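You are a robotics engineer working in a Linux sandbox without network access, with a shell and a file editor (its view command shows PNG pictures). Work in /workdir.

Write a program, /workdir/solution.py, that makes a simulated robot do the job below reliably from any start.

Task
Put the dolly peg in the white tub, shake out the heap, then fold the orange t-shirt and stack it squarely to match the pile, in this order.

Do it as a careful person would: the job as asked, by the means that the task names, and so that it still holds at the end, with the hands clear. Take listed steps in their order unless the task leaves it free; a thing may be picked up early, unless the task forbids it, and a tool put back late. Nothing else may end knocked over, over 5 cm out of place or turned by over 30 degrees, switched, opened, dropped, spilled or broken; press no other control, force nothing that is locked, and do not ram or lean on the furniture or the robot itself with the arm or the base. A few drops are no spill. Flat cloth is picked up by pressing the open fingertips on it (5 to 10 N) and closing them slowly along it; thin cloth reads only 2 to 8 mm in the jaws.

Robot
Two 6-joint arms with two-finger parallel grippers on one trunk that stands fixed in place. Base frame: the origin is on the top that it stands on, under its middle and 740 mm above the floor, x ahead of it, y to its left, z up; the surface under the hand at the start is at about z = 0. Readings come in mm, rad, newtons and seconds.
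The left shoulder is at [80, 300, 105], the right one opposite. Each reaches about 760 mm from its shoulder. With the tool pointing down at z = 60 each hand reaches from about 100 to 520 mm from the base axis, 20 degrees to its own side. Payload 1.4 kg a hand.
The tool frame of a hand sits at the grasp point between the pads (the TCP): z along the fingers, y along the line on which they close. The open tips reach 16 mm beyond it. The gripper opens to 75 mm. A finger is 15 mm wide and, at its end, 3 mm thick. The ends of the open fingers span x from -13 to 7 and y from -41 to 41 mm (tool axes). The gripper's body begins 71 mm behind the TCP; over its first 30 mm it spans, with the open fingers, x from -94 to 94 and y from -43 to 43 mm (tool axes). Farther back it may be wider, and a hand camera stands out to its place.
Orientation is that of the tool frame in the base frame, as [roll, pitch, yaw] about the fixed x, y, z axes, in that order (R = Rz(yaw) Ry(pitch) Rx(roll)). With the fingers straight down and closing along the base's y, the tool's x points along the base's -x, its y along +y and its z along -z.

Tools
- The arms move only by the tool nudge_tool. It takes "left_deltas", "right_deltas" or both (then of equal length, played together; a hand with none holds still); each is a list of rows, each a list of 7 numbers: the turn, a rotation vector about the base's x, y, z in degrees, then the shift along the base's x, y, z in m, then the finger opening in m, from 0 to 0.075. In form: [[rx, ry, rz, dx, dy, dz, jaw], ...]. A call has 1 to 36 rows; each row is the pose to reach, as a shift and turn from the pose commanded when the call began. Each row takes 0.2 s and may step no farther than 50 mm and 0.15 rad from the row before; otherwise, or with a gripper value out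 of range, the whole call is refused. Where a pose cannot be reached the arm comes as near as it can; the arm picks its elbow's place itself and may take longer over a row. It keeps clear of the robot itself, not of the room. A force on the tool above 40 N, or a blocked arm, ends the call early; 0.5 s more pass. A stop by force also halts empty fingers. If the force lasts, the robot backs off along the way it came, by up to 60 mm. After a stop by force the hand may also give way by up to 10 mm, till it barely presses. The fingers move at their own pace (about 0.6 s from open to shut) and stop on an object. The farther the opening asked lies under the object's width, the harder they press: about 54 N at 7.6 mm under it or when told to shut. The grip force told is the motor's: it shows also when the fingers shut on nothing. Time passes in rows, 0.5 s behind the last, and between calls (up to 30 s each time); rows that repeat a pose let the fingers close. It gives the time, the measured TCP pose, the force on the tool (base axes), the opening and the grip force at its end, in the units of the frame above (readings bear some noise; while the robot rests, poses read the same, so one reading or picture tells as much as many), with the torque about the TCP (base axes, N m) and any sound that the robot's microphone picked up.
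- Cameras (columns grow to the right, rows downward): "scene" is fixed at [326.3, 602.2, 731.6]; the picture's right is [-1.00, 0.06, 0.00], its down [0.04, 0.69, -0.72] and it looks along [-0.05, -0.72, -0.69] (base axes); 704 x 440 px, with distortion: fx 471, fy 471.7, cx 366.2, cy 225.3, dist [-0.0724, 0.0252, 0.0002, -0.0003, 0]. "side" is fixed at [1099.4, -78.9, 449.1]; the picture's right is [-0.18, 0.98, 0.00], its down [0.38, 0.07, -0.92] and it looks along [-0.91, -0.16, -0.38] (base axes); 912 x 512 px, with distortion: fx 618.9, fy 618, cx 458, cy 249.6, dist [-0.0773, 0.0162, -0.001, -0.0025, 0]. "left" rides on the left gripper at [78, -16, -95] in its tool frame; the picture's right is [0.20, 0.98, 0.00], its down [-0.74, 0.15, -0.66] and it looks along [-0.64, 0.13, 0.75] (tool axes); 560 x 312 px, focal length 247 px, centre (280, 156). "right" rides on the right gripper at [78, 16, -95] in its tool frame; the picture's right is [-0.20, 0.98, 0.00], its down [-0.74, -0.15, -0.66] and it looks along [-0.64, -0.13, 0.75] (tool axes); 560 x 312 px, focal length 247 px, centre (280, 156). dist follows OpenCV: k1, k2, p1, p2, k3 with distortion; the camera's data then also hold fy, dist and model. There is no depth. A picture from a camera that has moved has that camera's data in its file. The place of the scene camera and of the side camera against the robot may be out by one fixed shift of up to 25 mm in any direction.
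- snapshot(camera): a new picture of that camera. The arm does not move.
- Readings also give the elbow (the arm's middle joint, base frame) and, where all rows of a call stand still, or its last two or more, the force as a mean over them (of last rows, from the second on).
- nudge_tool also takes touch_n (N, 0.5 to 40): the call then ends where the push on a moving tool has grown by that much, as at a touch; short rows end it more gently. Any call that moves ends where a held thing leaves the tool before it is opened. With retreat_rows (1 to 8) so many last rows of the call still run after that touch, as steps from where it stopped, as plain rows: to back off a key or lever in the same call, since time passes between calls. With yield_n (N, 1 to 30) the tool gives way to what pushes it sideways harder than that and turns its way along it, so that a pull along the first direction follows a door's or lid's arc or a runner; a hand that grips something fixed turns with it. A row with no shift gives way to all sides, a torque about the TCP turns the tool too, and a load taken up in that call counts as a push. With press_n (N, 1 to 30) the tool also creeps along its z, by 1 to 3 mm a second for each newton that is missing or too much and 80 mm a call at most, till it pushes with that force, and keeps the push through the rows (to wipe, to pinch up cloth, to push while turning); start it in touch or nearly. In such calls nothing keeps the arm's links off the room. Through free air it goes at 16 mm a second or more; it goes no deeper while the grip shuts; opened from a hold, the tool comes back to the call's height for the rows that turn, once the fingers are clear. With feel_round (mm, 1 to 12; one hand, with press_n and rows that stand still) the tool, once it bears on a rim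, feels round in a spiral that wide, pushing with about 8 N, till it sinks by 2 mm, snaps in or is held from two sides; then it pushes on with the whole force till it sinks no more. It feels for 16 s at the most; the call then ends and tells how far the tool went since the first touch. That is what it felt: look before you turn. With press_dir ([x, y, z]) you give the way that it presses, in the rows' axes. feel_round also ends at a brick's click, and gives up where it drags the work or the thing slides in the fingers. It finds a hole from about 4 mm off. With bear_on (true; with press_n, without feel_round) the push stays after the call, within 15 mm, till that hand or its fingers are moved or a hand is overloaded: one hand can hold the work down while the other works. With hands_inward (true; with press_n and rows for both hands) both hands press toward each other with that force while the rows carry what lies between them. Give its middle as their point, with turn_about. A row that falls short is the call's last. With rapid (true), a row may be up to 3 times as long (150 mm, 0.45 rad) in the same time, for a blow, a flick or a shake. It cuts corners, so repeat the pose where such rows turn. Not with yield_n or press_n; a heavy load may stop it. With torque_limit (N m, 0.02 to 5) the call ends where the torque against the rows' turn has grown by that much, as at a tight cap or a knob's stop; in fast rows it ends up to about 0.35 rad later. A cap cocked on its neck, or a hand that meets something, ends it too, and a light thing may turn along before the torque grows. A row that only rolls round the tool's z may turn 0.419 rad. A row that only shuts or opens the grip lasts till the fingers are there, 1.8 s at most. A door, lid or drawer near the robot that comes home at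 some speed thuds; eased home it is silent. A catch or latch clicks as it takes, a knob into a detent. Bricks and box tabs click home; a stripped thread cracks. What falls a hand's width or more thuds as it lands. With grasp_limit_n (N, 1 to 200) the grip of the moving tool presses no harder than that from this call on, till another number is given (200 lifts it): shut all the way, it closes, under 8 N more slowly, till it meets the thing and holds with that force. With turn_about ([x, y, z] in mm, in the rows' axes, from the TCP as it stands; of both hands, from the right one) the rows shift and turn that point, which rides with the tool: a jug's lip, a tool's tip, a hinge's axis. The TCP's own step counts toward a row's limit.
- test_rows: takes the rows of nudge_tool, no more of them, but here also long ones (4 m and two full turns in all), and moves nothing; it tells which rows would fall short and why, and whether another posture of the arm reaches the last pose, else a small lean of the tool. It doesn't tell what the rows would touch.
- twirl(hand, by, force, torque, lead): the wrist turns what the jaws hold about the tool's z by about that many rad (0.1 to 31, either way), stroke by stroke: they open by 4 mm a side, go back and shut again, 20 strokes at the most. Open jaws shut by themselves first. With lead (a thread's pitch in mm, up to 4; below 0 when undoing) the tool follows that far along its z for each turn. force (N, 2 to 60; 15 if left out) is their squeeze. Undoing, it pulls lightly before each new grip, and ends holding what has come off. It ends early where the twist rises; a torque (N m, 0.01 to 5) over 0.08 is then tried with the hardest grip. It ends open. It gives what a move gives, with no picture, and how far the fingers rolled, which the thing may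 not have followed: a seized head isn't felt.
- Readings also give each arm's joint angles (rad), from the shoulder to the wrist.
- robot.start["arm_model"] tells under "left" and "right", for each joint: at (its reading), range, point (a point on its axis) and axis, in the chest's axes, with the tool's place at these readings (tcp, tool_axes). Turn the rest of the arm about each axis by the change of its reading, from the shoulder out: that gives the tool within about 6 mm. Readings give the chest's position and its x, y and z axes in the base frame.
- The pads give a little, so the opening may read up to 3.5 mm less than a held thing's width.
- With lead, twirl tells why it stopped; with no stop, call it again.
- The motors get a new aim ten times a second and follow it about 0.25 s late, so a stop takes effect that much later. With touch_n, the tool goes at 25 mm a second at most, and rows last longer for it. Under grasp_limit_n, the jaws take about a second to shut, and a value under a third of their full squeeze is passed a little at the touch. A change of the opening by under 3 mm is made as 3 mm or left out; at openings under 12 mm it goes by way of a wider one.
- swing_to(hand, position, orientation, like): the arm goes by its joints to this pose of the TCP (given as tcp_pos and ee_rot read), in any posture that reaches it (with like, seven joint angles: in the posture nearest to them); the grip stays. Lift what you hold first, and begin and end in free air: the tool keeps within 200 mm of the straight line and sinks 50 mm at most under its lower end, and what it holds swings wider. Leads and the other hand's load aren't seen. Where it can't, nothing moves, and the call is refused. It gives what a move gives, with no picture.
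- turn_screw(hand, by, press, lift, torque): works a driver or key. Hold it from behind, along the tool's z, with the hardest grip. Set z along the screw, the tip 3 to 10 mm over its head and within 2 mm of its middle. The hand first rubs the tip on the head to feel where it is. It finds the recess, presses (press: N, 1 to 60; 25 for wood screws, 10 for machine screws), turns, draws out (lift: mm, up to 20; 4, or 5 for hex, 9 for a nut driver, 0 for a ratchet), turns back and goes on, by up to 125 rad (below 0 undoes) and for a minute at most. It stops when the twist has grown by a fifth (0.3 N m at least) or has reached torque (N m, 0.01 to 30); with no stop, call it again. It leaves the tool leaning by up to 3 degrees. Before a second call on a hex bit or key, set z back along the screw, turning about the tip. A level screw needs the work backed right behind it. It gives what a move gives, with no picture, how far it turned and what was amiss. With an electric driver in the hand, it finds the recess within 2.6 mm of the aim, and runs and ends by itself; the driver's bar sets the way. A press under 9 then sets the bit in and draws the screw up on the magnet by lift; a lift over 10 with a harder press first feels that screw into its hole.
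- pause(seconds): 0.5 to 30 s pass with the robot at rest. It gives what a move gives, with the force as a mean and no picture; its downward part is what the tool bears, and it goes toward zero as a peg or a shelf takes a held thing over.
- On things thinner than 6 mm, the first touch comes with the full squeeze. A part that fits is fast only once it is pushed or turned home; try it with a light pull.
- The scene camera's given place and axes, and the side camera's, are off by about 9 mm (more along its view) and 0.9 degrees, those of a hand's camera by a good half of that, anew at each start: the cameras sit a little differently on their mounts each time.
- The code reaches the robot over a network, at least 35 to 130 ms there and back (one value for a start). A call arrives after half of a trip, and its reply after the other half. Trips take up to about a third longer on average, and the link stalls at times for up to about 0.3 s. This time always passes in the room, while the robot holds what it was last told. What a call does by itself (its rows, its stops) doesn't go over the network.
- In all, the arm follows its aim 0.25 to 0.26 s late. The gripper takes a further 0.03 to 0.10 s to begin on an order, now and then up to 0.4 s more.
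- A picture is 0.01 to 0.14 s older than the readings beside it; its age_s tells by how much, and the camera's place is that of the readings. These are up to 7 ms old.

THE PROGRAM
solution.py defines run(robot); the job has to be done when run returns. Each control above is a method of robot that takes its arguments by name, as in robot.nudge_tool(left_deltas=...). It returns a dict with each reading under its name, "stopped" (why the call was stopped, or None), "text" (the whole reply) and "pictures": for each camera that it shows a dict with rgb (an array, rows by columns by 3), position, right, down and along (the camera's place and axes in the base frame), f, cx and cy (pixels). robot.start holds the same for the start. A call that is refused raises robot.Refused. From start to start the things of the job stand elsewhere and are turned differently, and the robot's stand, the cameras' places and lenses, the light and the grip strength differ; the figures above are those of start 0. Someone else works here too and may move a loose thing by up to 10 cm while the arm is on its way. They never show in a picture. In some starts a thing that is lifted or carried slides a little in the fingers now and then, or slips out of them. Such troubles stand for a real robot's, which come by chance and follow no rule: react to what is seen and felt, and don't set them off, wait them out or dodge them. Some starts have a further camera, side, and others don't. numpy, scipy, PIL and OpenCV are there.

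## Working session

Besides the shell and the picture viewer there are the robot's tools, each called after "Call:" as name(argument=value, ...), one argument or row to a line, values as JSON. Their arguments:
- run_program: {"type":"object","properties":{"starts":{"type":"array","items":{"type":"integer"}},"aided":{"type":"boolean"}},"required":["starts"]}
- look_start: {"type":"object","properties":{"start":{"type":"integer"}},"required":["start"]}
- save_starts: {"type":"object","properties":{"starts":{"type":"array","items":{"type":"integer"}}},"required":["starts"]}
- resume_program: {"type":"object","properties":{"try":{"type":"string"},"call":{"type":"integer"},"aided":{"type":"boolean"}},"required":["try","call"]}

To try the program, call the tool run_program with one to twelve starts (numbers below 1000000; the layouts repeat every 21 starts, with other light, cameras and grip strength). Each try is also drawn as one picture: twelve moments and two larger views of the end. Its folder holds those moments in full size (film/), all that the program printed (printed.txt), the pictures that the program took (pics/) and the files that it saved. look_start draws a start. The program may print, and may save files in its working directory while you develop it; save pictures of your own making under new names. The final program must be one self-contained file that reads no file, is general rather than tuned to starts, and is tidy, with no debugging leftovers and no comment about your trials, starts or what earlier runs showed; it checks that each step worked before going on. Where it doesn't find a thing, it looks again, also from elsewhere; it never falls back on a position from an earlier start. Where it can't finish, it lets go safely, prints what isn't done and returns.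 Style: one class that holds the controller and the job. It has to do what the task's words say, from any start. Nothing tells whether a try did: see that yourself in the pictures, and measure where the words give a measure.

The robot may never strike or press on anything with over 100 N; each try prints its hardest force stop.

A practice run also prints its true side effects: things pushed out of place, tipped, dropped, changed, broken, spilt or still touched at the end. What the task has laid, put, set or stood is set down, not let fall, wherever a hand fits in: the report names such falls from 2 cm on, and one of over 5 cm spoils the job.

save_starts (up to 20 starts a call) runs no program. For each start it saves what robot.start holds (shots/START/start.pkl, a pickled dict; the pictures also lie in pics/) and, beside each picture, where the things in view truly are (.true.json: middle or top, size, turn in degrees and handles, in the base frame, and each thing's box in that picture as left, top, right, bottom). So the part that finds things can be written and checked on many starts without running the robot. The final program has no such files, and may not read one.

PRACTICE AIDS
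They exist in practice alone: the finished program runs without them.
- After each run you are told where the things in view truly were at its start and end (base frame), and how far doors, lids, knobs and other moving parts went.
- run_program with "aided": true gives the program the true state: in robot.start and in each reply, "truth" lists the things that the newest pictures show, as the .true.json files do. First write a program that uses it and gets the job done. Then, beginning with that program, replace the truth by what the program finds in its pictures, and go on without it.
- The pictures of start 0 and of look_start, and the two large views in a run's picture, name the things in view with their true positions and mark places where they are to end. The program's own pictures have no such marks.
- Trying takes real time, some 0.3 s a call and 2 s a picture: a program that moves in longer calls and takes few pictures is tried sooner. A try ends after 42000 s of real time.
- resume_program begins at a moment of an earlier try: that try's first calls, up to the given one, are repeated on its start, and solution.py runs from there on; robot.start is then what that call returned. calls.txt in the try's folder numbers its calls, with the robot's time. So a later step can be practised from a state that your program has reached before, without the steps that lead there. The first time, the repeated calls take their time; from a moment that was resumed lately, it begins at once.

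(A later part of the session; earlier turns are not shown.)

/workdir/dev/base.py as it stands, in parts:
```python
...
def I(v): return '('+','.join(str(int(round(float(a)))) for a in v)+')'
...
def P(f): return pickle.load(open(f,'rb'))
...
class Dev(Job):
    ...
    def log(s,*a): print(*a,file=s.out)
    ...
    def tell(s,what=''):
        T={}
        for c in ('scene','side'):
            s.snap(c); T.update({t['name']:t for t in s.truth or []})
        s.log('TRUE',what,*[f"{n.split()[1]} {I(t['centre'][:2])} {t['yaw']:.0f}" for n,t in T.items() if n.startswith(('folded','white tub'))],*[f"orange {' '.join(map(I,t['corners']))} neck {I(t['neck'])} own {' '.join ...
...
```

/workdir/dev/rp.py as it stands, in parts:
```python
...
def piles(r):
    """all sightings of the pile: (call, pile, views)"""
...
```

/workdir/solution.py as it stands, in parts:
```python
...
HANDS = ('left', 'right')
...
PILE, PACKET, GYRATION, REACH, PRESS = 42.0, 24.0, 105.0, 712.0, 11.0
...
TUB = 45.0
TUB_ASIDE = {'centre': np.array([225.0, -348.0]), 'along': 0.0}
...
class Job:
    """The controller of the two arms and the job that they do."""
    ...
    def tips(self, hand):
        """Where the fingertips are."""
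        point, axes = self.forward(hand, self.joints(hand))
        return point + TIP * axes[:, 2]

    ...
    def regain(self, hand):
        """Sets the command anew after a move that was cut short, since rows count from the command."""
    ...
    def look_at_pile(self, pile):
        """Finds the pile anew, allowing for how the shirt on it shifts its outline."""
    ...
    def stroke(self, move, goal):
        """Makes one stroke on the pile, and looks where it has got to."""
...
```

View /workdir/view/a.png

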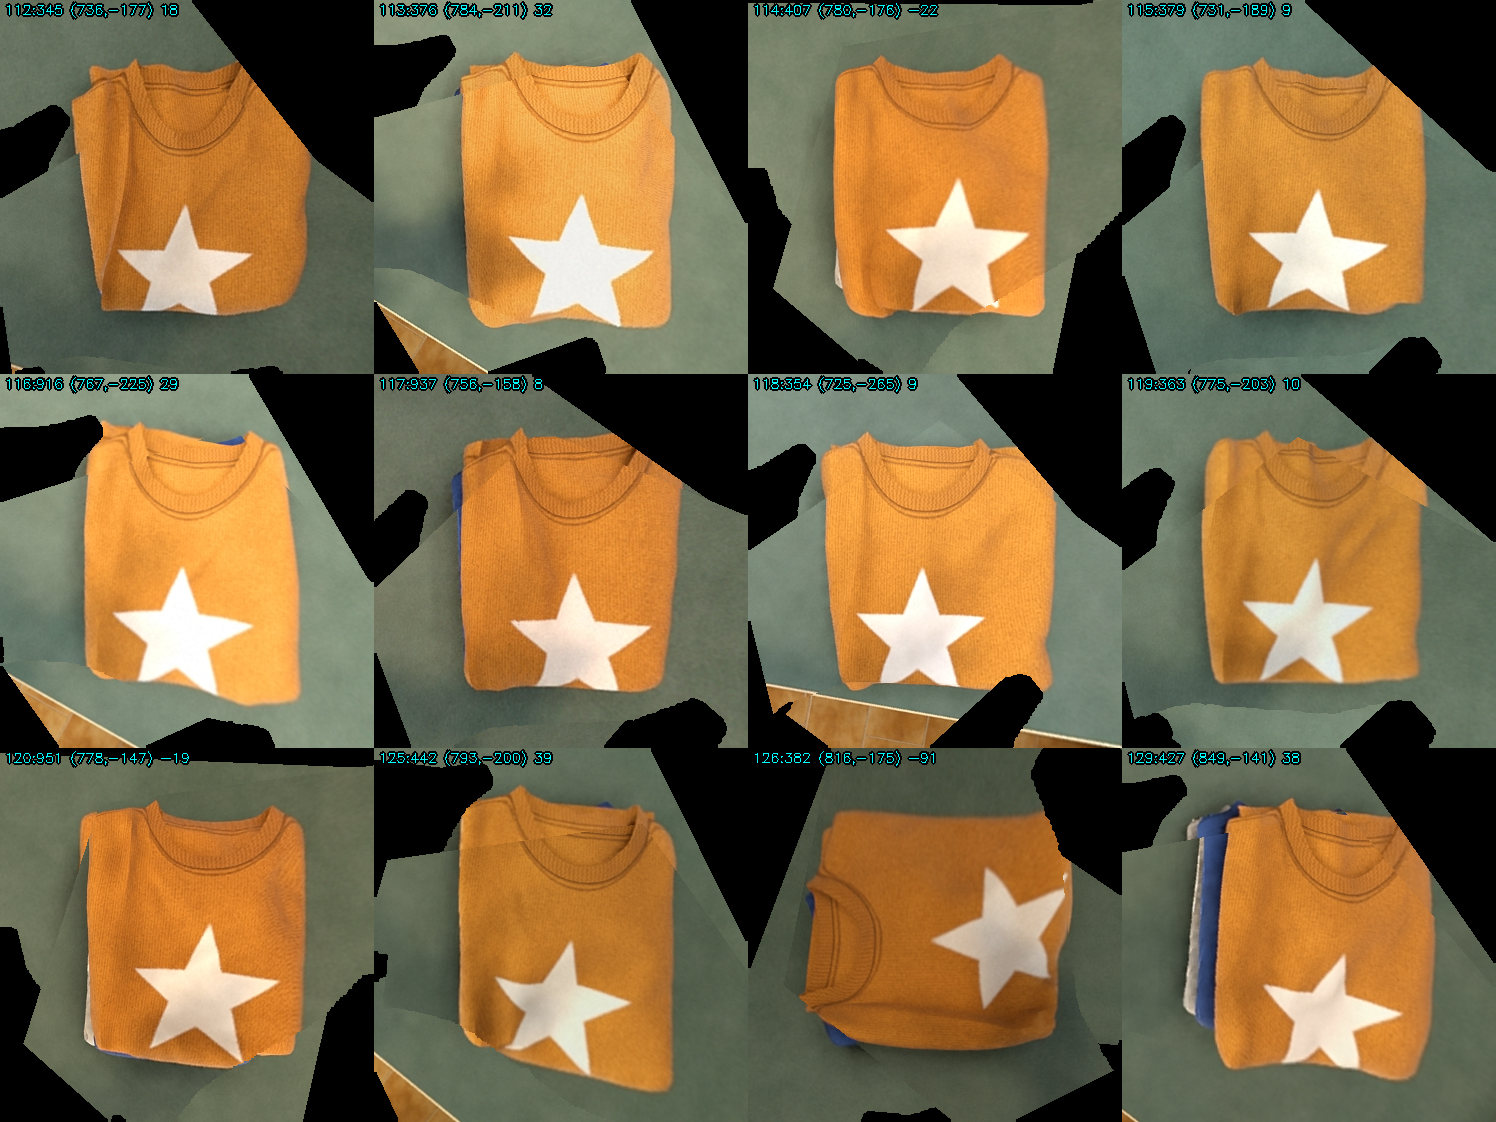

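```bash
cd /workdir; cat dev/base.py; cat dev/sh.py; cat dev/stage.py; cat dev/res.py; cat dev/shv.py; cat dev/shp.py; cat dev/last.sh
```

```text
"""development wrapper: builds Job from src/, logs, stores state for resuming"""
import sys,glob,os,time,pickle,copy
sys.path.insert(0,'/workdir/dev')
SRC=''.join(open(f).read() for f in sorted(glob.glob('/workdir/src/*.py')))
exec(compile(SRC,'job','exec'))
np.set_printoptions(precision=2,suppress=True,linewidth=200)
def I(v): return '('+','.join(str(int(round(float(a)))) for a in v)+')'
def V(*a): return np.array(a,float)
def startno(): return int(os.getcwd().split('start')[-1].split('_')[0])
def P(f): return pickle.load(open(f,'rb'))
class Tap:
    """counts and logs the robot's calls"""
    def __init__(s,robot,job): s.r=robot; s.job=job; s.start=robot.start; s.Refused=robot.Refused
    def __getattr__(s,name):
        def call(**kw):
            j=s.job; r=getattr(s.r,name)(**kw); j.n+=1; j.truth=r.get('truth') or j.truth
            if name!='nudge_tool': j.store()
            if name=='snapshot':
                c=kw['camera']; pic=dict(r['pictures'][c]); cv2.imwrite(f'p{j.n:03d}_{c}.png',pic['rgb'][...,::-1])
                pic.update(balance=j.balance.get(c),arms=[j.balls(h,j.joints(h)) for h in HANDS],cam=c,truth=r.get('truth'),error=copy.deepcopy(j.error),reading={h:j.reading(h) for h in HANDS},jaw={h:j.width(h) for h in HANDS}); pickle.dump(pic,open(f'p{j.n:03d}_{c}.pkl','wb'))
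            elif name!='nudge_tool': j.log(f'[{j.n}] {name}',r['text'][:200].replace('\n',' '))
            return r
        return call
class Dev(Job):
    SKIP=('robot','state','out','t0','hist','truth')
    def __init__(s,robot,resume=None):
        s.n=0; s.truth=robot.start.get('truth'); s.t0=time.time(); s.out=open('log.txt','w',buffering=1); s.hist={}; s.fresh=False
        Job.__init__(s,Tap(robot,s))
        if resume:
            s.__dict__.update(P(f'/workdir/runs/{resume[0]}/st{resume[1]:03d}.pkl'))
            s.n=resume[1]
    def store(s):
        d={k:v for k,v in s.__dict__.items() if k not in s.SKIP and k!='SKIP'}; pickle.dump(d,open(f'st{s.n:03d}.pkl','wb'))
    def log(s,*a): print(*a,file=s.out)
    def send(s,commands,jaws,**o):
        try: Job.send(s,commands,jaws,**o)
        finally: s.note(commands); s.store()
    def note(s,commands):
        r=s.state; f=sys._getframe(2); names=[]
        while f and len(names)<2:
            if f.f_code.co_name not in('move','<dictcomp>','run','g','carry'): names.append(f.f_code.co_name)
            if f.f_code.co_name=='run': break
            f=f.f_back
        txt=f"[{s.n}] {'<'.join(names)} t={r['time_s']:.0f}/{time.time()-s.t0:.0f} {r['stopped'] or ''}"
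        for h in commands: txt+=f" |{h[0]} {I(Job.tips(s,h) if 'shove' in names or 'drag' in names else s.place(h))} e{I(s.place(h)-s.aim(h)[0])} F{I(r[h+'_contact_force'])} w={r[h+'_grip_width']}"
        s.log(txt)
        for l in r['text'].split('\n'):
            if not l.startswith(('left_','right_','time_s','chest','left joints','right joints')): s.log('     >',l)
        with open('dyn.pkl','ab') as o: pickle.dump((s.n,{h:(s.command[h],s.reading(h),r[h+'_contact_force'],r[h+'_wrist_torque'],s.lead[h]) for h in commands}),o)
    def refind(s,h,spot,z):
        t=spot['tip'].copy()
        try: Job.refind(s,h,spot,z)
        finally: s.log('    refind',h,I(t),I(spot['tip']-t))
    def tell(s,what=''):
        T={}
        for c in ('scene','side'):
            s.snap(c); T.update({t['name']:t for t in s.truth or []})
        s.log('TRUE',what,*[f"{n.split()[1]} {I(t['centre'][:2])} {t['yaw']:.0f}" for n,t in T.items() if n.startswith(('folded','white tub'))],*[f"orange {' '.join(map(I,t['corners']))} neck {I(t['neck'])} own {' '.join(map(I,t['own_corners']))} top {t['top_z']}" for n,t in T.items() if n.startswith('orange')])
    def put_down(s): s.log('MISHAP',sys.exc_info()[1]); print(s.n,sys.exc_info()[1]); Job.put_down(s)
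    def watch(s,*names):
        for name in names:
            def g(*a,name=name,f=getattr(s,name),**k):
                try: return f(*a,**k)
                finally: s.log('    after',name); s.snap('scene'); s.shirt()
            setattr(s,name,g); s.SKIP=s.SKIP+(name,)
    def snap(s,*cams):
        for c in cams:
            try: s.robot.snapshot(camera=c)
            except s.robot.Refused: pass
    def shirt(s):
        for t in (s.truth or []):
            if t['name'].startswith('orange'): s.log('    own',*map(I,t['own_corners']),'neck',I(t['neck']),'open',t['lies_open'],'top',t['top_z'],'box',*map(I,t['corners'])); return t
def offline(run,call=None):
    j=Job.__new__(Job); f=sorted(glob.glob(f'/workdir/runs/{run}/st*.pkl'))[-1] if call is None else f'/workdir/runs/{run}/st{call:03d}.pkl'
    j.__dict__.update(P(f)); j.log=print; return j
def asview(f):
    p=P(f); h=p['cam']; return {'hand':h,'rgb':cv2.GaussianBlur(p['rgb'].astype(np.float32),(0,0),0.7)*np.float32(p.get('balance',1)),'reading':p['reading'][h],'shut':p['jaw'][h]<1,'truth':p['truth'],'arms':p.get('arms',[])}
def variant():
    """takes the next entry of /workdir/queue.txt"""
    import fcntl
    with open('/workdir/queue.txt','r+') as f:
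        fcntl.flock(f,fcntl.LOCK_EX); l=f.read().strip().split('\n'); f.seek(0); f.truncate(); f.write('\n'.join(l[1:])+'\n')
    print(l[0]); return eval('dict('+l[0]+')')
"""planned and seen effect of each shove"""
import sys; sys.path.insert(0,'/workdir/dev')
from rp import *
import re
def plan(j,pile,goal):
    way,inward=j.plan_shove(pile,goal); twist=2*j.wrap(inward+PI/2-pile['along'])
    aside=(way[3]-pile['centre'])@j.unit(pile['along']); hand=HANDS[int(np.linalg.norm(way[-1]-[BASE_X,BASE_Y])>690)]
    length=abs(twist/aside*SHOVE_GYRATION**2) if abs(aside)>1e-6 else 100
    return twist,aside,length,hand,inward,way
def row(j,r,a,b,home,loaded):
    tw,aside,L,hand,inw,way=plan(j,a,home); d=b['centre']-a['centre']; act=j.wrap(b['along']-a['along']); m=a['along']+act/2-PI/2
    return dict(r=r,hand=hand,at=a['centre'],head=a['along']-PI/2,L=L,aside=aside,tw=tw,act=act,fwd=d@j.unit(m),lat=d@j.unit(m+PI/2),loaded=loaded,way=way,a=a,b=b)
rows=[]
for r in runs('059',[]):
    j,out=piles(r); out=[(c,p) for c,p,v in out]; home=[p for c,p in out if c<90 and p['height']==PILE][-1]
    seq=[]; bare=None; bulge=0
    for i,(c,p) in enumerate(out):
        if c<110 or p['centre'][1]>-100: continue
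        if i+1<len(out) and out[i+1][0]-c<=5: continue
        if p['height']==PILE: bare=p; bulge=0
        elif seq and seq[-1]['height']==PILE and np.linalg.norm(p['centre']-bare['centre'])<30:
            bulge=complex(*(p['centre']-bare['centre']))*np.exp(-1j*bare['along'])
        b=bulge*np.exp(1j*p['along']); seq.append({**p,'centre':p['centre']-[b.real,b.imag]})
    for a,b in zip(seq,seq[1:]):
        if b['centre'][0]-a['centre'][0]>25: rows.append(row(j,r,a,b,home,a['height']>PILE))
for d in sorted(glob.glob('/workdir/runs/05[78]_*')):
    r=d.split('/')[-1]; t=open(d+'/log.txt').read(); m=re.search(r'HOME (\S+) (\S+) (\S+)',t)
    if not m: continue
    mk=lambda m:{'centre':np.array(eval(m[0]),float),'along':np.radians(float(m[1])),'length':eval(m[2])[0],'width':eval(m[2])[1]}
    home=mk(m.groups()); seq=[mk(x) for x in re.findall(r'STROKE shove pile (\S+) (\S+) (\S+)',t)]
    for a,b in zip(seq,seq[1:]):
        if b['centre'][0]-a['centre'][0]>25: rows.append(row(j,r,a,b,home,r.startswith('057')))
pickle.dump(rows,open('/tmp/rows.pkl','wb'))
for x in rows:
    print(x['r'][2:3]+x['r'][9:],x['hand'][0],'*' if x['loaded'] else ' ',I(x['at']),'%4.0f | L %3.0f aside %3.0f tw %3.0f | act %3.0f fwd %3.0f lat %3.0f'%(np.degrees(x['head']),x['L'],x['aside'],np.degrees(x['tw']),np.degrees(x['act']),x['fwd'],x['lat']))
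"""stage.py RUN marker [k-th LOOK after the last marker]: fused top views"""
import sys; sys.path.insert(0,'/workdir/dev')
from sv import *
import re
run,mark=sys.argv[1:3]; only=sys.argv[3:]; ims=[];labs=[]
k=float(os.environ.get('S',1)); X=eval(os.environ.get('X','(120,640)')); Y=eval(os.environ.get('Y','(-200,400)'))
for d in sorted(glob.glob(f'/workdir/runs/{run}_*'),key=lambda d:int(d.split('start')[-1].split('_')[0])):
    r=d.split('/')[-1]
    if only and r.split('start')[-1] not in only: continue
    L=open(d+'/log.txt').read().split('\n')
    for m in mark.split(','):
      idx=[i for i,l in enumerate(L) if re.match(r'RELEASE \d+ '+m,l)]
      for i0 in idx[-int(os.environ.get('N',1)):]:
        look=[l for l in L[i0:] if l.startswith('LOOK')]
        if not look: continue
        call=int(look[0].split()[1]); j=offline(r,call); vs=views(r,call,6)
        T=[]
        if os.environ.get('T',1):
            f=glob.glob(f'{d}/p{call+1:03d}_side.pkl'); T=(P(f[0])['truth'] if f else vs[-1]['truth']) or []
        ims.append(disp(fused(j,vs,float(os.environ.get('Z',8))),X,Y,k,T)); labs.append(f'{r[4:]} {m} {call} '+(open(d+'/printed.txt').readline().strip() if os.environ.get('V',1) else ''))
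montage(ims,'/workdir/view/a.png',min(len(ims),int(os.environ.get('C',max(1,1650//ims[0].shape[1])))),None,labs)
"""res.py RUN: halved shirt, packet on the pile, numbers in the pile's frame"""
import sys; sys.path.insert(0,'/workdir/dev')
from sv import *
import re
run=sys.argv[1]; only=sys.argv[2:]; ims=[];labs=[]; show=os.environ.get('W','hp')
def nums(s): return [np.array(eval(m),float) for m in re.findall(r'\([-\d,]+\)',s)]
for d in sorted(glob.glob(f'/workdir/runs/{run}_*'),key=lambda d:int(d.split('start')[-1].split('_')[0])):
    r=d.split('/')[-1]; k=r.split('start')[-1]
    if only and k not in only: continue
    L=open(d+'/log.txt').read().split('\n'); var=open(d+'/printed.txt').readline().strip().split(',cap')[0]
    def look(i): 
        l=[l for l in L[i:] if l.startswith('LOOK')]; return int(l[0].split()[1]) if l else None
    def add(call,X,Y,z,lab,s):
        f=glob.glob(f'{d}/p{call+1:03d}_side.pkl'); vs=views(r,call,6); T=(P(f[0])['truth'] if f else vs[-1]['truth']) or []
        ims.append(disp(fused(offline(r,call),vs,z),X,Y,s,T)); labs.append(lab)
    rel=lambda m:[i for i,l in enumerate(L) if re.match(r'RELEASE \d+ '+m,l)]
    if 'f' in show and rel('halve'):
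        c=[int(l.split()[1]) for l in L[:rel('halve')[0]] if l.startswith('LOOK')][-1]; add(c,(100,620),(-210,310),5,f'{k} flat',1.0)
    if 'h' in show and rel('halve') and look(rel('halve')[-1]): add(look(rel('halve')[-1]),(100,620),(-190,330),8,f'{k} {var}',1.0)
    for i in rel('lay_on'):
        t=[l for l in L[i:] if l.startswith('TRUE laid')]
        if not t: continue
        t=t[0]; m=re.search(r'blue (\S+) (\S+)',t); c=np.array(eval(m[1]),float); a=np.radians(float(m[2])); A=np.array([Job.unit(a),Job.unit(a+PI/2)])
        o=[(p[:2]-c)@A.T for p in nums(t.split('orange')[1])]; box=np.array(o[:4])
        w=[l for l in L[:i] if 'pinch<take_line' in l][-1]; seen=[l for l in L[:i] if l.startswith('LAY')][-1]
        print(k,var,'w',re.findall(r'w=([\d.]+)',w),'seen-true',I(nums(seen)[0]-c),'box',*map(I,box),'neck',I(o[4]),'hem',I(o[5]),I(o[6]),'sl',I(o[7]),I(o[8]),'top',t.split()[-1])
        if 'p' in show and look(i): add(look(i),(c[0]-185,c[0]+185),(c[1]-185,c[1]+185),52,f'{k} laid',1.4)
if ims: montage(ims,'/workdir/view/a.png',min(len(ims),int(os.environ.get('C',6))),None,labs)
import sys; sys.path.insert(0,'/workdir/dev')
from base import *
import re
run=sys.argv[1]
for k in sys.argv[2:]:
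    print('--',k)
    for l in open(f'/workdir/runs/{run}_start{k}/log.txt'):
        m=re.match(r'\[(\d+)\] shove<',l)
        if l.startswith('STROKE shove'): print(l.strip()); n=0
        if m:
            n+=1
            if n not in (1,4) and 'stopped' not in l: continue
            j=offline(f'{run}_start{k}',int(m[1])); q=j.goal['right']; p,A=j.forward('right',q); tip=p+16*A[:,2]
            b=j.balls('right',q); J4=b[12]; J4=p-A@[HAND_OFFSET,0,HAND]-WRIST*Job.euler('ZYX',q[0],q[1:4].sum(),0)[:,2]
            lev=tip-J4; J=np.array([(lambda p,A:p+16*A[:,2])(*j.forward('right',q+1e-3*e))-tip for e in np.eye(6)]).T/1e-3; C=J@np.diag(1/STIFFNESS)@J.T
            body=p+BODY@A.T
            print(m[1],'STOP' if 'stopped' in l else '    ',I(tip),'pitch',round(np.degrees(np.arcsin(-A[2,2]))),'head',round(np.degrees(j.heading(A[:,2]))),'x',A[:,0],'q',q,'lev',I(lev),'C',C[0,0].round(1),C[2,0].round(1),C[2,2].round(1),'body',I(body[body[:,2].argmin()]),'room',round(float(j.headroom(b[1:13],RADII[1:13]))))
import sys; sys.path.insert(0,'/workdir/dev')
from base import *
j=offline('055_start1',346); j.goal['right']=j.goal['left']=np.array(PARK); j.blocks={'tub':{'centre':V(240,-340),'along':0,'length':150,'width':110,'height':45}}
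for hand,roll,pitch,dh in eval(sys.argv[1]):
  print(hand,roll,pitch,dh)
  for x in eval(sys.argv[2]):
    for y,hd in ((-150,0.2),(-215,-0.15)):
        try: q=j.posture(hand,V(x,y,8),j.euler('ZYZ',hd+dh,PI/2+pitch,roll),ahead=TIP,floor=18.0)
        except Mishap as e: print('  ',x,y,e); continue
        p,A=j.forward(hand,q); tip=p+16*A[:,2]; b=j.balls(hand,q); d=np.append(j.unit(hd),0)
        J=np.array([(lambda p,A:p+16*A[:,2])(*j.forward(hand,q+1e-3*e))-tip for e in np.eye(6)]).T/1e-3; C=J@np.diag(1/STIFFNESS)@J.T
        body=p+BODY@A.T
        print('  ',x,y,'pitch',round(np.degrees(np.arcsin(-A[2,2]))),'off',round(np.degrees(j.heading(A[:,2])-hd)),'xz',A[2,0].round(2),'q',q,'C',(d@C@d).round(1),(C[2]@d).round(1),C[2,2].round(1),'ratio',(C[2,2]/(C[2]@d)).round(2),'body',I(body[body[:,2].argmin()]),'low',round((b[1:13,2]-RADII[1:13]).min()),'room',round(float(j.headroom(b[1:13],RADII[1:13]))),'crowd',j.crowding({hand:q}).round())
#!/bin/bash
# last.sh [first call]: logs of the newest batch
cd /workdir; date +%T; n=$(ls runs | tail -1 | cut -c1-3)
for r in runs/${RUN:-$n}_*${K}; do echo "== $r"; awk -v a=${1:-0} '/^\[[0-9]+\]/{n=substr($1,2)+0} n>=a' $r/log.txt | grep -E -e "${G:-.}" | cut -c1-${W:-170}; tail -n 6 $r/printed.txt | cut -c1-200; done
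```

```bash
cd /workdir; cat src/10_kin*; cat src/30_vision*
```

```text
    # ---- Kinematics ----

    @staticmethod
    def forward(hand, q):
        """Tool position and axes for joint angles (any number of sets)."""
        s, q = SIDE[hand], np.asarray(q, float)
        yaw, fore, lean = -s * q[..., 0], q[..., 1] + q[..., 2] - BEND, q[..., 1:4].sum(-1)
        r = SHOULDER_R + UPPER_ARM * np.sin(q[..., 1]) + FOREARM * np.sin(fore) + WRIST * np.sin(lean)
        z = SHOULDER_Z + UPPER_ARM * np.cos(q[..., 1]) + FOREARM * np.cos(fore) + WRIST * np.cos(lean)
        axes = Job.euler('ZYX', yaw, lean, s * (PI / 2 - q[..., 4])) @ Job.euler('ZYX', -s * q[..., 5], 0, 0)
        wrist = np.stack([BASE_X + r * np.cos(yaw), s * BASE_Y + r * np.sin(yaw), z], -1)
        return wrist + axes @ [HAND_OFFSET, 0, HAND], axes

    @staticmethod
    def inverse(hand, point, axes):
        """Joint angles for tool poses, and how far each stays from the limits."""
        s = SIDE[hand]
        w = point - axes @ [HAND_OFFSET, 0, HAND] - [BASE_X, s * BASE_Y, SHOULDER_Z]
        yaw = np.arctan2(w[..., 1], w[..., 0])
        cos, sin = np.cos(yaw)[..., None], np.sin(yaw)[..., None]
        ahead = cos * axes[..., 0, :] + sin * axes[..., 1, :]
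        across = cos * axes[..., 1, :] - sin * axes[..., 0, :]
        lean = (np.arctan2(ahead[..., 2], axes[..., 2, 2]) + PI / 4) % (2 * PI) - PI / 4
        r = np.hypot(w[..., 0], w[..., 1]) - SHOULDER_R - WRIST * np.sin(lean)
        z = w[..., 2] - WRIST * np.cos(lean)
        stretch = (r * r + z * z - UPPER_ARM ** 2 - FOREARM ** 2) / (2 * UPPER_ARM * FOREARM)
        elbow = np.arccos(np.clip(stretch, -1, 1))
        shoulder = np.arctan2(r, z) - np.arctan2(FOREARM * np.sin(elbow), UPPER_ARM + FOREARM * np.cos(elbow))
        q = np.stack([-s * yaw, shoulder, elbow + BEND, lean - shoulder - elbow - BEND,
                      PI / 2 + s * np.arcsin(np.clip(across[..., 2], -1, 1)),
                      -s * np.arctan2(across[..., 0], across[..., 1])], -1)
        bent = np.where(stretch > 1, 10 * (1 - stretch), elbow) - 0.2
        return q, np.minimum(np.minimum(q - LOW, HIGH - q).min(-1), bent)

    @staticmethod
    def euler(order, *angles):
        angles = np.stack(np.broadcast_arrays(*angles), -1)
        return Rotation.from_euler(order, angles.reshape(-1, 3)).as_matrix().reshape(angles.shape + (3,))

    @staticmethod
    def tool(heading, pitch=0.0, roll=0.0):
        """Fingers down with the camera toward heading; pitch points them away from the camera."""
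        return Job.euler('ZYX', heading + PI, PI - pitch, roll)

    @staticmethod
    def unit(angle):
        return np.array([np.cos(angle), np.sin(angle)])

    @staticmethod
    def heading(vector):
        return np.arctan2(vector[1], vector[0])

    @staticmethod
    def wrap(angle):
        return (angle + PI) % (2 * PI) - PI

    def balls(self, hand, q):
        """Centres of the balls that fill an arm."""
        s, q = SIDE[hand], np.asarray(q, float)
        point, axes = self.forward(hand, q)
        links = [self.euler('ZYX', -s * q[..., 0], lean, 0)
                 for lean in (q[..., 1:4].sum(-1), q[..., 1] + q[..., 2] - BEND, q[..., 1])]
        wrist = point - axes @ [HAND_OFFSET, 0, HAND]
        fourth = wrist - WRIST * links[0][..., 2]
        shoulder = fourth - FOREARM * links[1][..., 2] - UPPER_ARM * links[2][..., 2]
        return np.concatenate([origin[..., None, :] + (part[:, :3] * [1, s, 1]) @ np.swapaxes(frame, -1, -2)
                               for part, origin, frame in zip(BALLS, (point, wrist, fourth, shoulder), (axes, *links))], -2)

    @staticmethod
    def gap(first, second, first_radii=RADII, second_radii=RADII):
        apart = np.linalg.norm(first[..., :, None, :] - second[..., None, :, :], axis=-1)
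        return (apart - first_radii[:, None] - second_radii).min((-1, -2))

    def headroom(self, balls, radii):
        """The least distance of sets of balls from the things that stand on the table."""
        least = np.full(balls.shape[:-2], 100.0)
        for block in self.blocks.values():
            inside = (balls - np.append(block['centre'], 0)) @ self.euler('ZYX', block['along'], 0, 0)
            beyond = abs(inside) - [block['length'] / 2, block['width'] / 2, block['height']]
            apart = np.linalg.norm(np.maximum(beyond, 0), axis=-1) + np.minimum(beyond.max(-1), 0)
            least = np.minimum(least, (apart - radii).min(-1))
        return least

    def level(self, spot):
        """The height of what stands at a spot or close to it."""
        return 100 - self.headroom(np.append(spot, 100)[None], 0.0)

    def room(self, q):
        """The distance between the arms in postures; an arm that is not given stays at its goal."""
        return self.gap(*(self.balls(h, q.get(h, self.goal[h])) for h in HANDS))

    def crowding(self, q):
        """By how much postures come too near to the robot itself and to the things on the table."""
        balls = {h: self.balls(h, q[h]) for h in q}
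        short = sum(np.maximum(-self.gap(b[..., :13, :], b[..., -3:, :], PADDED, RADII[-3:]), 0)
                    + np.maximum(20 - self.gap(b[..., :13, :], MAST[:, :3], RADII[:13], MAST[:, 3]), 0)
                    + np.maximum(12 - self.headroom(b[..., 1:13, :], RADII[1:13]), 0) for b in balls.values())
        both = [balls[h] if h in q else self.balls(h, self.goal[h]) for h in HANDS]
        return short + np.maximum(CLEAR - self.gap(*both), 0)

    def postures(self, points, wanted, near=None, level=False, floor=10.0, ahead=0.0):
        """Joint angles that bring hands to points, clear of each other, with tools nearest to the wanted axes.

        With near, they keep close to those angles; with level, the two fingertips of a hand are equally high;
        with ahead, the points lie that far beyond the grasp points.
        """
        rng = np.random.default_rng(0)

        def rate(hand, axes):
            point = points[hand] - ahead * axes[..., 2]
            q, margin = self.inverse(hand, point, axes)
            cost = ((axes - wanted[hand]) ** 2).sum((1, 2)) + 100 * np.maximum(0.12 - margin, 0)
            cost += 0.3 * np.maximum(floor - (point[:, 2:] + axes[:, 2] @ BODY.T).min(1), 0)
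            cost += 150 * level * axes[:, 2, 1] ** 2
            return q, cost if near is None else cost + 0.2 * ((q - near[hand]) ** 2).sum(1)

        best = {}
        for hand in points:
            tries = np.concatenate([wanted[hand][None], Rotation.random(3000, random_state=1).as_matrix()])
            best[hand] = tries[np.argsort(rate(hand, tries)[1])[:4]]
        for spread in (0.35, 0.25, 0.15, 0.1, 0.05, 0.03, 0.015):
            tries, q, cost = {}, {}, 0
            for hand in points:
                turns = rng.normal(0, spread, (4, 150, 3)) * (rng.random((4, 150, 1)) < 0.75)
                turns[:, 0] = 0
                tries[hand] = Rotation.from_rotvec(turns.reshape(-1, 3)).as_matrix() @ np.repeat(best[hand], 150, 0)
                q[hand], own = rate(hand, tries[hand])
                cost = cost + own
            order = np.argsort(cost + 0.06 * self.crowding(q))
            best = {h: tries[h][order[:4]] for h in points}
        for hand in points:
            if self.inverse(hand, points[hand] - ahead * best[hand][0][:, 2], best[hand][0])[1] < 0:
                raise Mishap(f'the {hand} hand does not reach {np.round(points[hand])}')
        return {h: q[h][order[0]] for h in points}

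    def posture(self, hand, point, wanted, **options):
        return self.postures({hand: np.asarray(point, float)}, {hand: wanted}, **options)[hand]

    # ---- Cameras ----

    def view(self, hand):
        picture = self.robot.snapshot(camera=hand)['pictures'][hand]
        rgb = cv2.GaussianBlur(picture['rgb'].astype(np.float32), (0, 0), 0.7)
        return {'hand': hand, 'rgb': rgb * self.balance[hand], 'reading': self.reading(hand),
                'shut': self.width(hand) < 1, 'arms': [self.balls(h, self.joints(h)) for h in HANDS]}

    @staticmethod
    def mount(hand, error):
        """Place and axes (right, down, along) of a hand's camera in the tool frame."""
        s = SIDE[hand]
        axes = Job.euler('ZYX', PI / 2 - s * 0.2043, 0, 0) @ Job.euler('ZYX', 0, 0, -0.7168)
        return np.array([78, -16 * s, -95]) + error[9:12], Rotation.from_rotvec(error[6:9]).as_matrix() @ axes

    def camera(self, hand, reading, error):
        point, axes = self.forward(hand, reading + error[:6])
        shift, turn = self.mount(hand, error)
        return point + axes @ shift, axes @ turn

    def eye(self, view):
        return self.camera(view['hand'], view['reading'], self.error[view['hand']])

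    def project(self, view, points):
        centre, axes = self.eye(view)
        seen = (points - centre) @ axes
        pixels = CENTRE + FOCAL * seen[..., :2] / np.maximum(seen[..., 2:], 1)
        return np.where(seen[..., 2:] > 1, pixels, -1e4)

    @staticmethod
    def tint(rgb, plus, minus):
        return (rgb[..., plus] - rgb[..., minus]) / (rgb.sum(-1) + 30)

    def table_edges(self, view):
        """For each table edge that a view shows, two points (joint readings, edge number, column, row)."""
        green, red = self.tint(view['rgb'], 1, 0), view['rgb'][..., 0]
        level, across, found = np.median(green[green > 0.02]), np.arange(-36, 36, 0.5), []
        (right, left, near), rng = TABLE, np.random.default_rng(0)
        for edge, (first, last, outward) in enumerate((((near, right, 0), (1100, right, 0), (0, -1, 0)),
                                                       ((near, left, 0), (1100, left, 0), (0, 1, 0)),
                                                       ((near, right, 0), (near, left, 0), (-1, 0, 0)))):
            points = np.linspace(first, last, 200)
            pixels = self.project(view, points)
            inside = (abs(pixels - CENTRE) < CENTRE + 25).all(1)
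            if inside.sum() < 5:
                continue
            start, end = pixels[inside][[0, -1]]
            along = (end - start) / np.linalg.norm(end - start)
            normal = np.array([-along[1], along[0]])
            normal *= np.sign(normal @ (self.project(view, points[inside][0] + outward) - start))
            steps = []
            for s in np.arange(0, np.linalg.norm(end - start), 4):
                scan = (start + s * along + across[:, None] * normal - 0.5).T[::-1]
                g, r = (map_coordinates(layer, scan, order=1, cval=np.nan) for layer in (green, red))
                for j in 12 + np.nonzero((g[12:-13] > 0.35 * level) & (g[13:-12] <= 0.35 * level))[0]:
                    if (g[j - 11:j - 4].min() > 0.5 * level and g[j + 5:j + 11].max() < -0.02
                            and r[j:j + 6].max() > r[j - 10:j - 5].mean() + 15):
                        rise = np.clip(np.diff(r[j - 4:j + 5]), 0, None) ** 2
                        steps.append((s, np.average(across[j - 4:j + 4] + 0.25, weights=rise)))
            if len(steps) < 12:
                continue
            s, off = np.array(steps).T
            pairs = [p for p in rng.choice(len(s), (60, 2)) if abs(s[p[0]] - s[p[1]]) > 15]
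            fits = [abs(off - np.polyval(np.polyfit(s[p], off[p], 1), s)) < 1 for p in pairs]
            good = max(fits, key=np.sum, default=s < 0)
            if good.sum() >= 12:
                line = np.polyfit(s[good], off[good], 1)
                found.append([(*view['reading'], edge, *(start + at * along + np.polyval(line, at) * normal))
                              for at in s[good].mean() + s[good].std() * np.array([-1, 1])])
        return found

    def find_fingers(self, hand, views):
        """Keeps the outline of the shut fingers, which are dark in every view; gives their tip's pixel."""
        light = np.median([np.maximum(self.tint(v['rgb'], 1, 0) * 12, self.tint(v['rgb'], 0, 2) * 4)
                           for v in views], 0)
        _, labels = cv2.connectedComponents(cv2.morphologyEx(np.uint8(light < 0.45), cv2.MORPH_OPEN, np.ones((2, 2))))
        mask = labels == labels[280, 280]
        rows, columns = np.nonzero(mask[100:, 250:310])
        top = rows < rows.min() + 3
        self.fingers[hand] = cv2.dilate(np.uint8(mask), np.ones((9, 9))) > 0
        return np.array([250.5 + columns[top].mean(), 100.0 + rows.min()])

    def calibrate(self):
        """Finds the joints' offsets and the cameras' seats from the table's edges and the fingertips."""
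        views = []
        self.move(self.shifted(dict.fromkeys(HANDS, 120 * UP)), dict.fromkeys(HANDS, 0.0), step=60)
        for postures in [dict.fromkeys(HANDS, q) for q in CALIBRATION] + SURVEY[:1]:
            self.travel(postures, hold=3)
            views += [self.view(h) for h in HANDS]
        self.fit_calibration(views)

    def fit_calibration(self, views):
        """Fits the errors to the views, leaving out one false edge after the other until all the rest agree."""
        tips = {}
        for hand in HANDS:
            own = [v for v in views if v['hand'] == hand]
            mat = np.median([np.nanmedian(self.from_above(v, v['rgb'])[40:380, 60:450], (0, 1)) for v in own], 0)
            self.balance[hand] = np.float32(MAT / mat)
            for v in own:
                v['rgb'] *= self.balance[hand]
            tips[hand] = self.find_fingers(hand, own)
        fit = self.fit_errors(tips, [(v['hand'], points) for v in views for points in self.table_edges(v)])
        while fit['worst'] > 6.5:
            edges = fit['edges']
            if len(edges) < 15:
                raise RuntimeError("the table's edges do not agree")
            fit = min((self.fit_errors(tips, edges[:i] + edges[i + 1:]) for i in range(len(edges))),
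                      key=lambda other: other['cost'])
        self.error = dict(zip(HANDS, fit['x'][:24].reshape(2, 12)))
        self.table = np.append(TABLE + fit['x'][24:27], fit['x'][27])
        for hand in HANDS:
            self.goal[hand] = self.command[hand] - self.lead[hand] + self.error[hand][:6]

    def fit_errors(self, tips, edges):
        """The errors of both arms and of the table's place that best explain the pixels of fingertips and edges."""
        seen = {h: np.reshape([points for hand, points in edges if hand == h], (-1, 9)) for h in HANDS}
        spread = np.r_[np.tile([0.012, 0.01, 0.012, 0.03, 0.03, 0.03, 0.006, 0.006, 0.006, 3, 3, 3], 2), 8, 8, 8, 0.01]

        def misses(x):
            table, turn, out = TABLE + x[24:27], self.euler('ZYX', x[27], 0, 0), []
            anchors = np.array([[0, table[0], 0], [0, table[1], 0], [table[2], 0, 0]]) @ turn.T
            for hand, error in zip(HANDS, x[:24].reshape(2, 12)):
                shift, axes = self.mount(hand, error)
                tip = (APEX - shift) @ axes
                out.append(CENTRE + FOCAL * tip[:2] / tip[2] - tips[hand])
                edge = seen[hand][:, 6].astype(int)
                centre, axes = self.camera(hand, seen[hand][:, :6], error)
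                line = np.einsum('nji,nj->ni', axes, np.cross(anchors[edge] - centre, turn.T[edge // 2]))
                out.append(((line[:, :2] * (seen[hand][:, 7:] - CENTRE)).sum(1) + FOCAL * line[:, 2])
                           / np.hypot(line[:, 0], line[:, 1]))
            return np.concatenate(out)

        x = np.zeros(28)
        for scale in (4.0, 0.7):
            fit = least_squares(lambda y: np.r_[np.arcsinh(misses(y) / scale) * scale / 0.7, y / spread], x, x_scale=spread)
            x = fit.x
        return {'x': x, 'cost': fit.cost, 'worst': abs(misses(x)).max(), 'edges': edges}

    def from_above(self, view, layer, height=3.0):
        """A layer of a view, drawn on the map's grid as if all lay at one height; NaN where it is unseen."""
        rows, columns = np.indices(GRID)
        points = np.dstack([ORIGIN[0] + CELL * columns, ORIGIN[1] + CELL * rows, np.full(GRID, height)])
        pixels = np.float32(self.project(view, points) - 0.5)
        return cv2.remap(np.float32(layer), pixels[..., 0], pixels[..., 1], cv2.INTER_LINEAR, borderValue=(np.nan,) * 3)

    def hidden(self, view):
        """The pixels of a view that show the robot itself."""
        rgb, (centre, axes) = view['rgb'], self.eye(view)
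        if view['shut']:
            mask = np.uint8(self.fingers[view['hand']])
        else:
            grey = (self.tint(rgb, 1, 0) < 0.03) & (abs(self.tint(rgb, 0, 2)) < 0.15) & (rgb.sum(2) < 330)
            _, labels = cv2.connectedComponents(cv2.morphologyEx(np.uint8(grey), cv2.MORPH_OPEN, np.ones((3, 3))))
            mask = cv2.dilate(np.uint8(np.isin(labels, labels[240:][labels[240:] > 0])), np.ones((7, 7)))
        for hand, balls in zip(HANDS, view['arms']):
            first = 13 if hand == view['hand'] else 0
            for ball, radius in zip(balls[first:], RADII[first:]):
                depth = (ball - centre) @ axes[:, 2]
                if depth > 0.5 * np.linalg.norm(ball - centre):
                    cv2.circle(mask, np.int32(self.project(view, ball)).tolist(), int(FOCAL * (radius + 12) / depth), 1, -1)
        return mask > 0

    def colours(self, view):
        """Masks of a view for the colours that stand out from the green mat."""
        rgb = np.minimum(view['rgb'], 255 * self.balance[view['hand']].min())
        warm, green = self.tint(rgb, 0, 2), self.tint(rgb, 1, 0)
        mat = (green > 0.022) & (abs(warm) < 0.1)
        light = rgb.sum(2) / (np.median(rgb[mat].sum(1)) if mat.sum() > 3000 else 300)
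        mat &= light < 1.45
        return {'wood': ~mat & (warm > 0.075) & (green > -0.115) & (light > 0.8),
                'orange': (warm > 0.15) & (green < -0.01),
                'white': ~mat & (abs(warm) <= 0.075) & (light > 0.75),
                'pale': (warm < 0.13) & (light > 1.15),
                'blue': (warm < -0.1) & (self.tint(rgb, 2, 1) > 0.04)}

    def chart(self, views, kinds, height=3.0):
        """Map of the table: 1 where the views show one of these colours, 0 where not, NaN where unseen."""
        rows, columns = np.indices(GRID)
        x, y = ORIGIN[0] + CELL * columns, ORIGIN[1] + CELL * rows
        total, weights = np.zeros(GRID), np.zeros(GRID)
        for view in views:
            colours, centre = self.colours(view), self.eye(view)[0]
            shown = np.where(self.hidden(view), np.nan, np.any([colours[k] for k in kinds], 0))
            layer = self.from_above(view, shown, height)
            weight = np.isfinite(layer) / ((x - centre[0]) ** 2 + (y - centre[1]) ** 2 + centre[2] ** 2) ** 2
            total, weights = total + weight * np.nan_to_num(layer), weights + weight
        across = y - self.table[3] * x
        total[(across < self.table[0] + 14) | (across > self.table[1] - 14)] = 0
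        return total / np.where(weights > 0, weights, np.nan)

    @staticmethod
    def outlines(chart, least=300.0):
        """Outlines (mm) of the patches of a map, the largest first."""
        found = cv2.findContours(np.uint8(chart > 0.5), cv2.RETR_EXTERNAL, cv2.CHAIN_APPROX_NONE)[0]
        found = [np.float32(ORIGIN + CELL * c[:, 0]) for c in found]
        return sorted((c for c in found if cv2.contourArea(c) > least), key=cv2.contourArea, reverse=True)

    @staticmethod
    def cells(mask):
        """Where the marked cells of a map lie."""
        return ORIGIN + CELL * np.argwhere(mask)[:, ::-1]

    @staticmethod
    def inside(outline, margin):
        """The cells of the map that lie inside an outline by more than a margin."""
        filled = cv2.fillPoly(np.zeros(GRID, np.uint8), [np.int32((outline - ORIGIN) / CELL)], 1)
        return cv2.distanceTransform(filled, cv2.DIST_L2, 3) * CELL > margin

    @staticmethod
    def box(outline):
        """Centre, length, width and the heading of the long side of the least rectangle round an outline."""
        centre, (a, b), angle = cv2.minAreaRect(outline)
        along = (np.radians(angle) + (PI / 2 if b > a else 0)) % PI
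        return {'centre': np.array(centre), 'length': max(a, b) + CELL, 'width': min(a, b) + CELL, 'along': along}

    def overlook(self, hand, spot, height, pixel=(280, 70)):
        """A posture from which the camera looks steeply down on a spot and shows it at a pixel."""
        ray = np.append((np.array(pixel) - CENTRE) / FOCAL, 1)
        target, seed = np.append(spot, 0), np.array([0.0, 0.3, 1.2, 1.2, 1.1, 1.6])
        error, outward = np.append(np.zeros(6), self.error[hand][6:]), target - [BASE_X, SIDE[hand] * BASE_Y, 0]
        eye = target + height * UP + outward * max(290 / np.linalg.norm(outward) - 1, 0)

        def misses(q):
            centre, axes = self.camera(hand, q, error)
            sight = (target - centre) / np.linalg.norm(target - centre)
            return np.r_[(centre - eye) * [1, 1, 2], 900 * (axes @ ray / np.linalg.norm(ray) - sight),
                         25 * (q - seed)]

        return least_squares(misses, seed, bounds=(LOW + [0.15, 0.15, 0.65, 0.15, 0.15, 0.15], HIGH - 0.15)).x

    def survey(self):
        """Views of the working area from both hands."""
        self.withdraw()
        views = []
        for postures in SURVEY[::-1]:
            self.travel(postures, dict.fromkeys(HANDS, 0.0), hold=3)
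            views += [self.view(h) for h in HANDS]
        return views
```

```bash
cd /workdir; cat > dev/x129.py <<'E'
import sys,traceback; sys.path.insert(0,'/workdir/dev')
import base
from base import *
def adopt(j,run,call):
    """state of a plain run at a look at the pile"""
    j.__dict__.update({k:v for k,v in P(f'/workdir/runs/{run}/cal.pkl').items() if k in ('error','table','fingers','balance')})
    for h in HANDS: j.jaw[h]=0.0; j.goal[h]=j.command[h]+j.error[h][:6]; j.regain(h)
    out=P(f'/workdir/runs/{run}/piles.pkl')
    j.homes['pile']=[p for c,p,f in out if c<90 and p['height']==PILE][-1]; j.blocks['pile']=[p for c,p,f in out if c<=call][-1]
    j.blocks['tub']={**TUB_ASIDE,'length':150,'width':110,'height':TUB}
class D(Dev):
    def move(s,*a,**k):
        try: Job.move(s,*a,**k)
        finally:
            if sys._getframe(1).f_code.co_name in('shove','rise') and s.tips('right')[2]<200: s.tell()
def run(robot):
    j=D(robot); adopt(j,'060_start129',364); j.bulge=10+0j
    j.look_at_pile(j.blocks['pile']); j.tell('first')
    for _ in range(3):
        p=j.blocks['pile']; j.log('STROKE shove pile',I(p['centre']),round(np.degrees(p['along'])),I([p['length'],p['width']]))
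        j.stroke(j.shove,j.homes['pile']); j.tell('after')
E
cp dev/x129.py solution.py
```

```text
(no output)
```

Call:
resume_program(
  try="060_start129",
  call=364,
  aided=true,
)

```text
start 129: the program ran to its end; ended at 633 s after 130 calls; force stops 0; side effects: dolly tub was pushed out of place; picture: runs/061_start129/film.png
truly, at the start (base frame, mm): dolly peg middle [444.0, -224.0, 9.0], turned 10.0 degrees; dolly tub top [545.0, -240.0, 4.0], turned -1.0 degrees; orange t-shirt middle [254.0, -203.0, 32.0], its own corners (two of the hem, then the upper outer ends) [[250.0, -124.0, 1.0], [259.0, -196.0, 1.0], [156.0, -252.0, 1.0], [331.0, -148.0, 1.0]], the middle of its top edge [232.0, -287.0, 5.0], 21% lying open; white tub middle [545.0, -240.0, 23.0], turned -1.0 degrees; folded blue t-shirt middle [812.0, -163.0, 31.0], turned 30.0 degrees
truly, at the end (base frame, mm): dolly peg middle [225.0, -355.0, 13.0], turned -92.0 degrees; dolly tub top [219.0, -351.0, 4.0], turned -91.0 degrees; orange t-shirt middle [819.0, -134.0, 54.0], its own corners (two of the hem, then the upper outer ends) [[779.0, -54.0, 43.0], [841.0, 4.0, 39.0], [806.0, -118.0, 45.0], [808.0, -119.0, 65.0]], the middle of its top edge [763.0, -47.0, 50.0], 30% lying open; folded blue t-shirt middle [810.0, -130.0, 31.0], turned 31.0 degrees; folded white t-shirt middle [822.0, -127.0, 10.0], turned 28.0 degrees
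```

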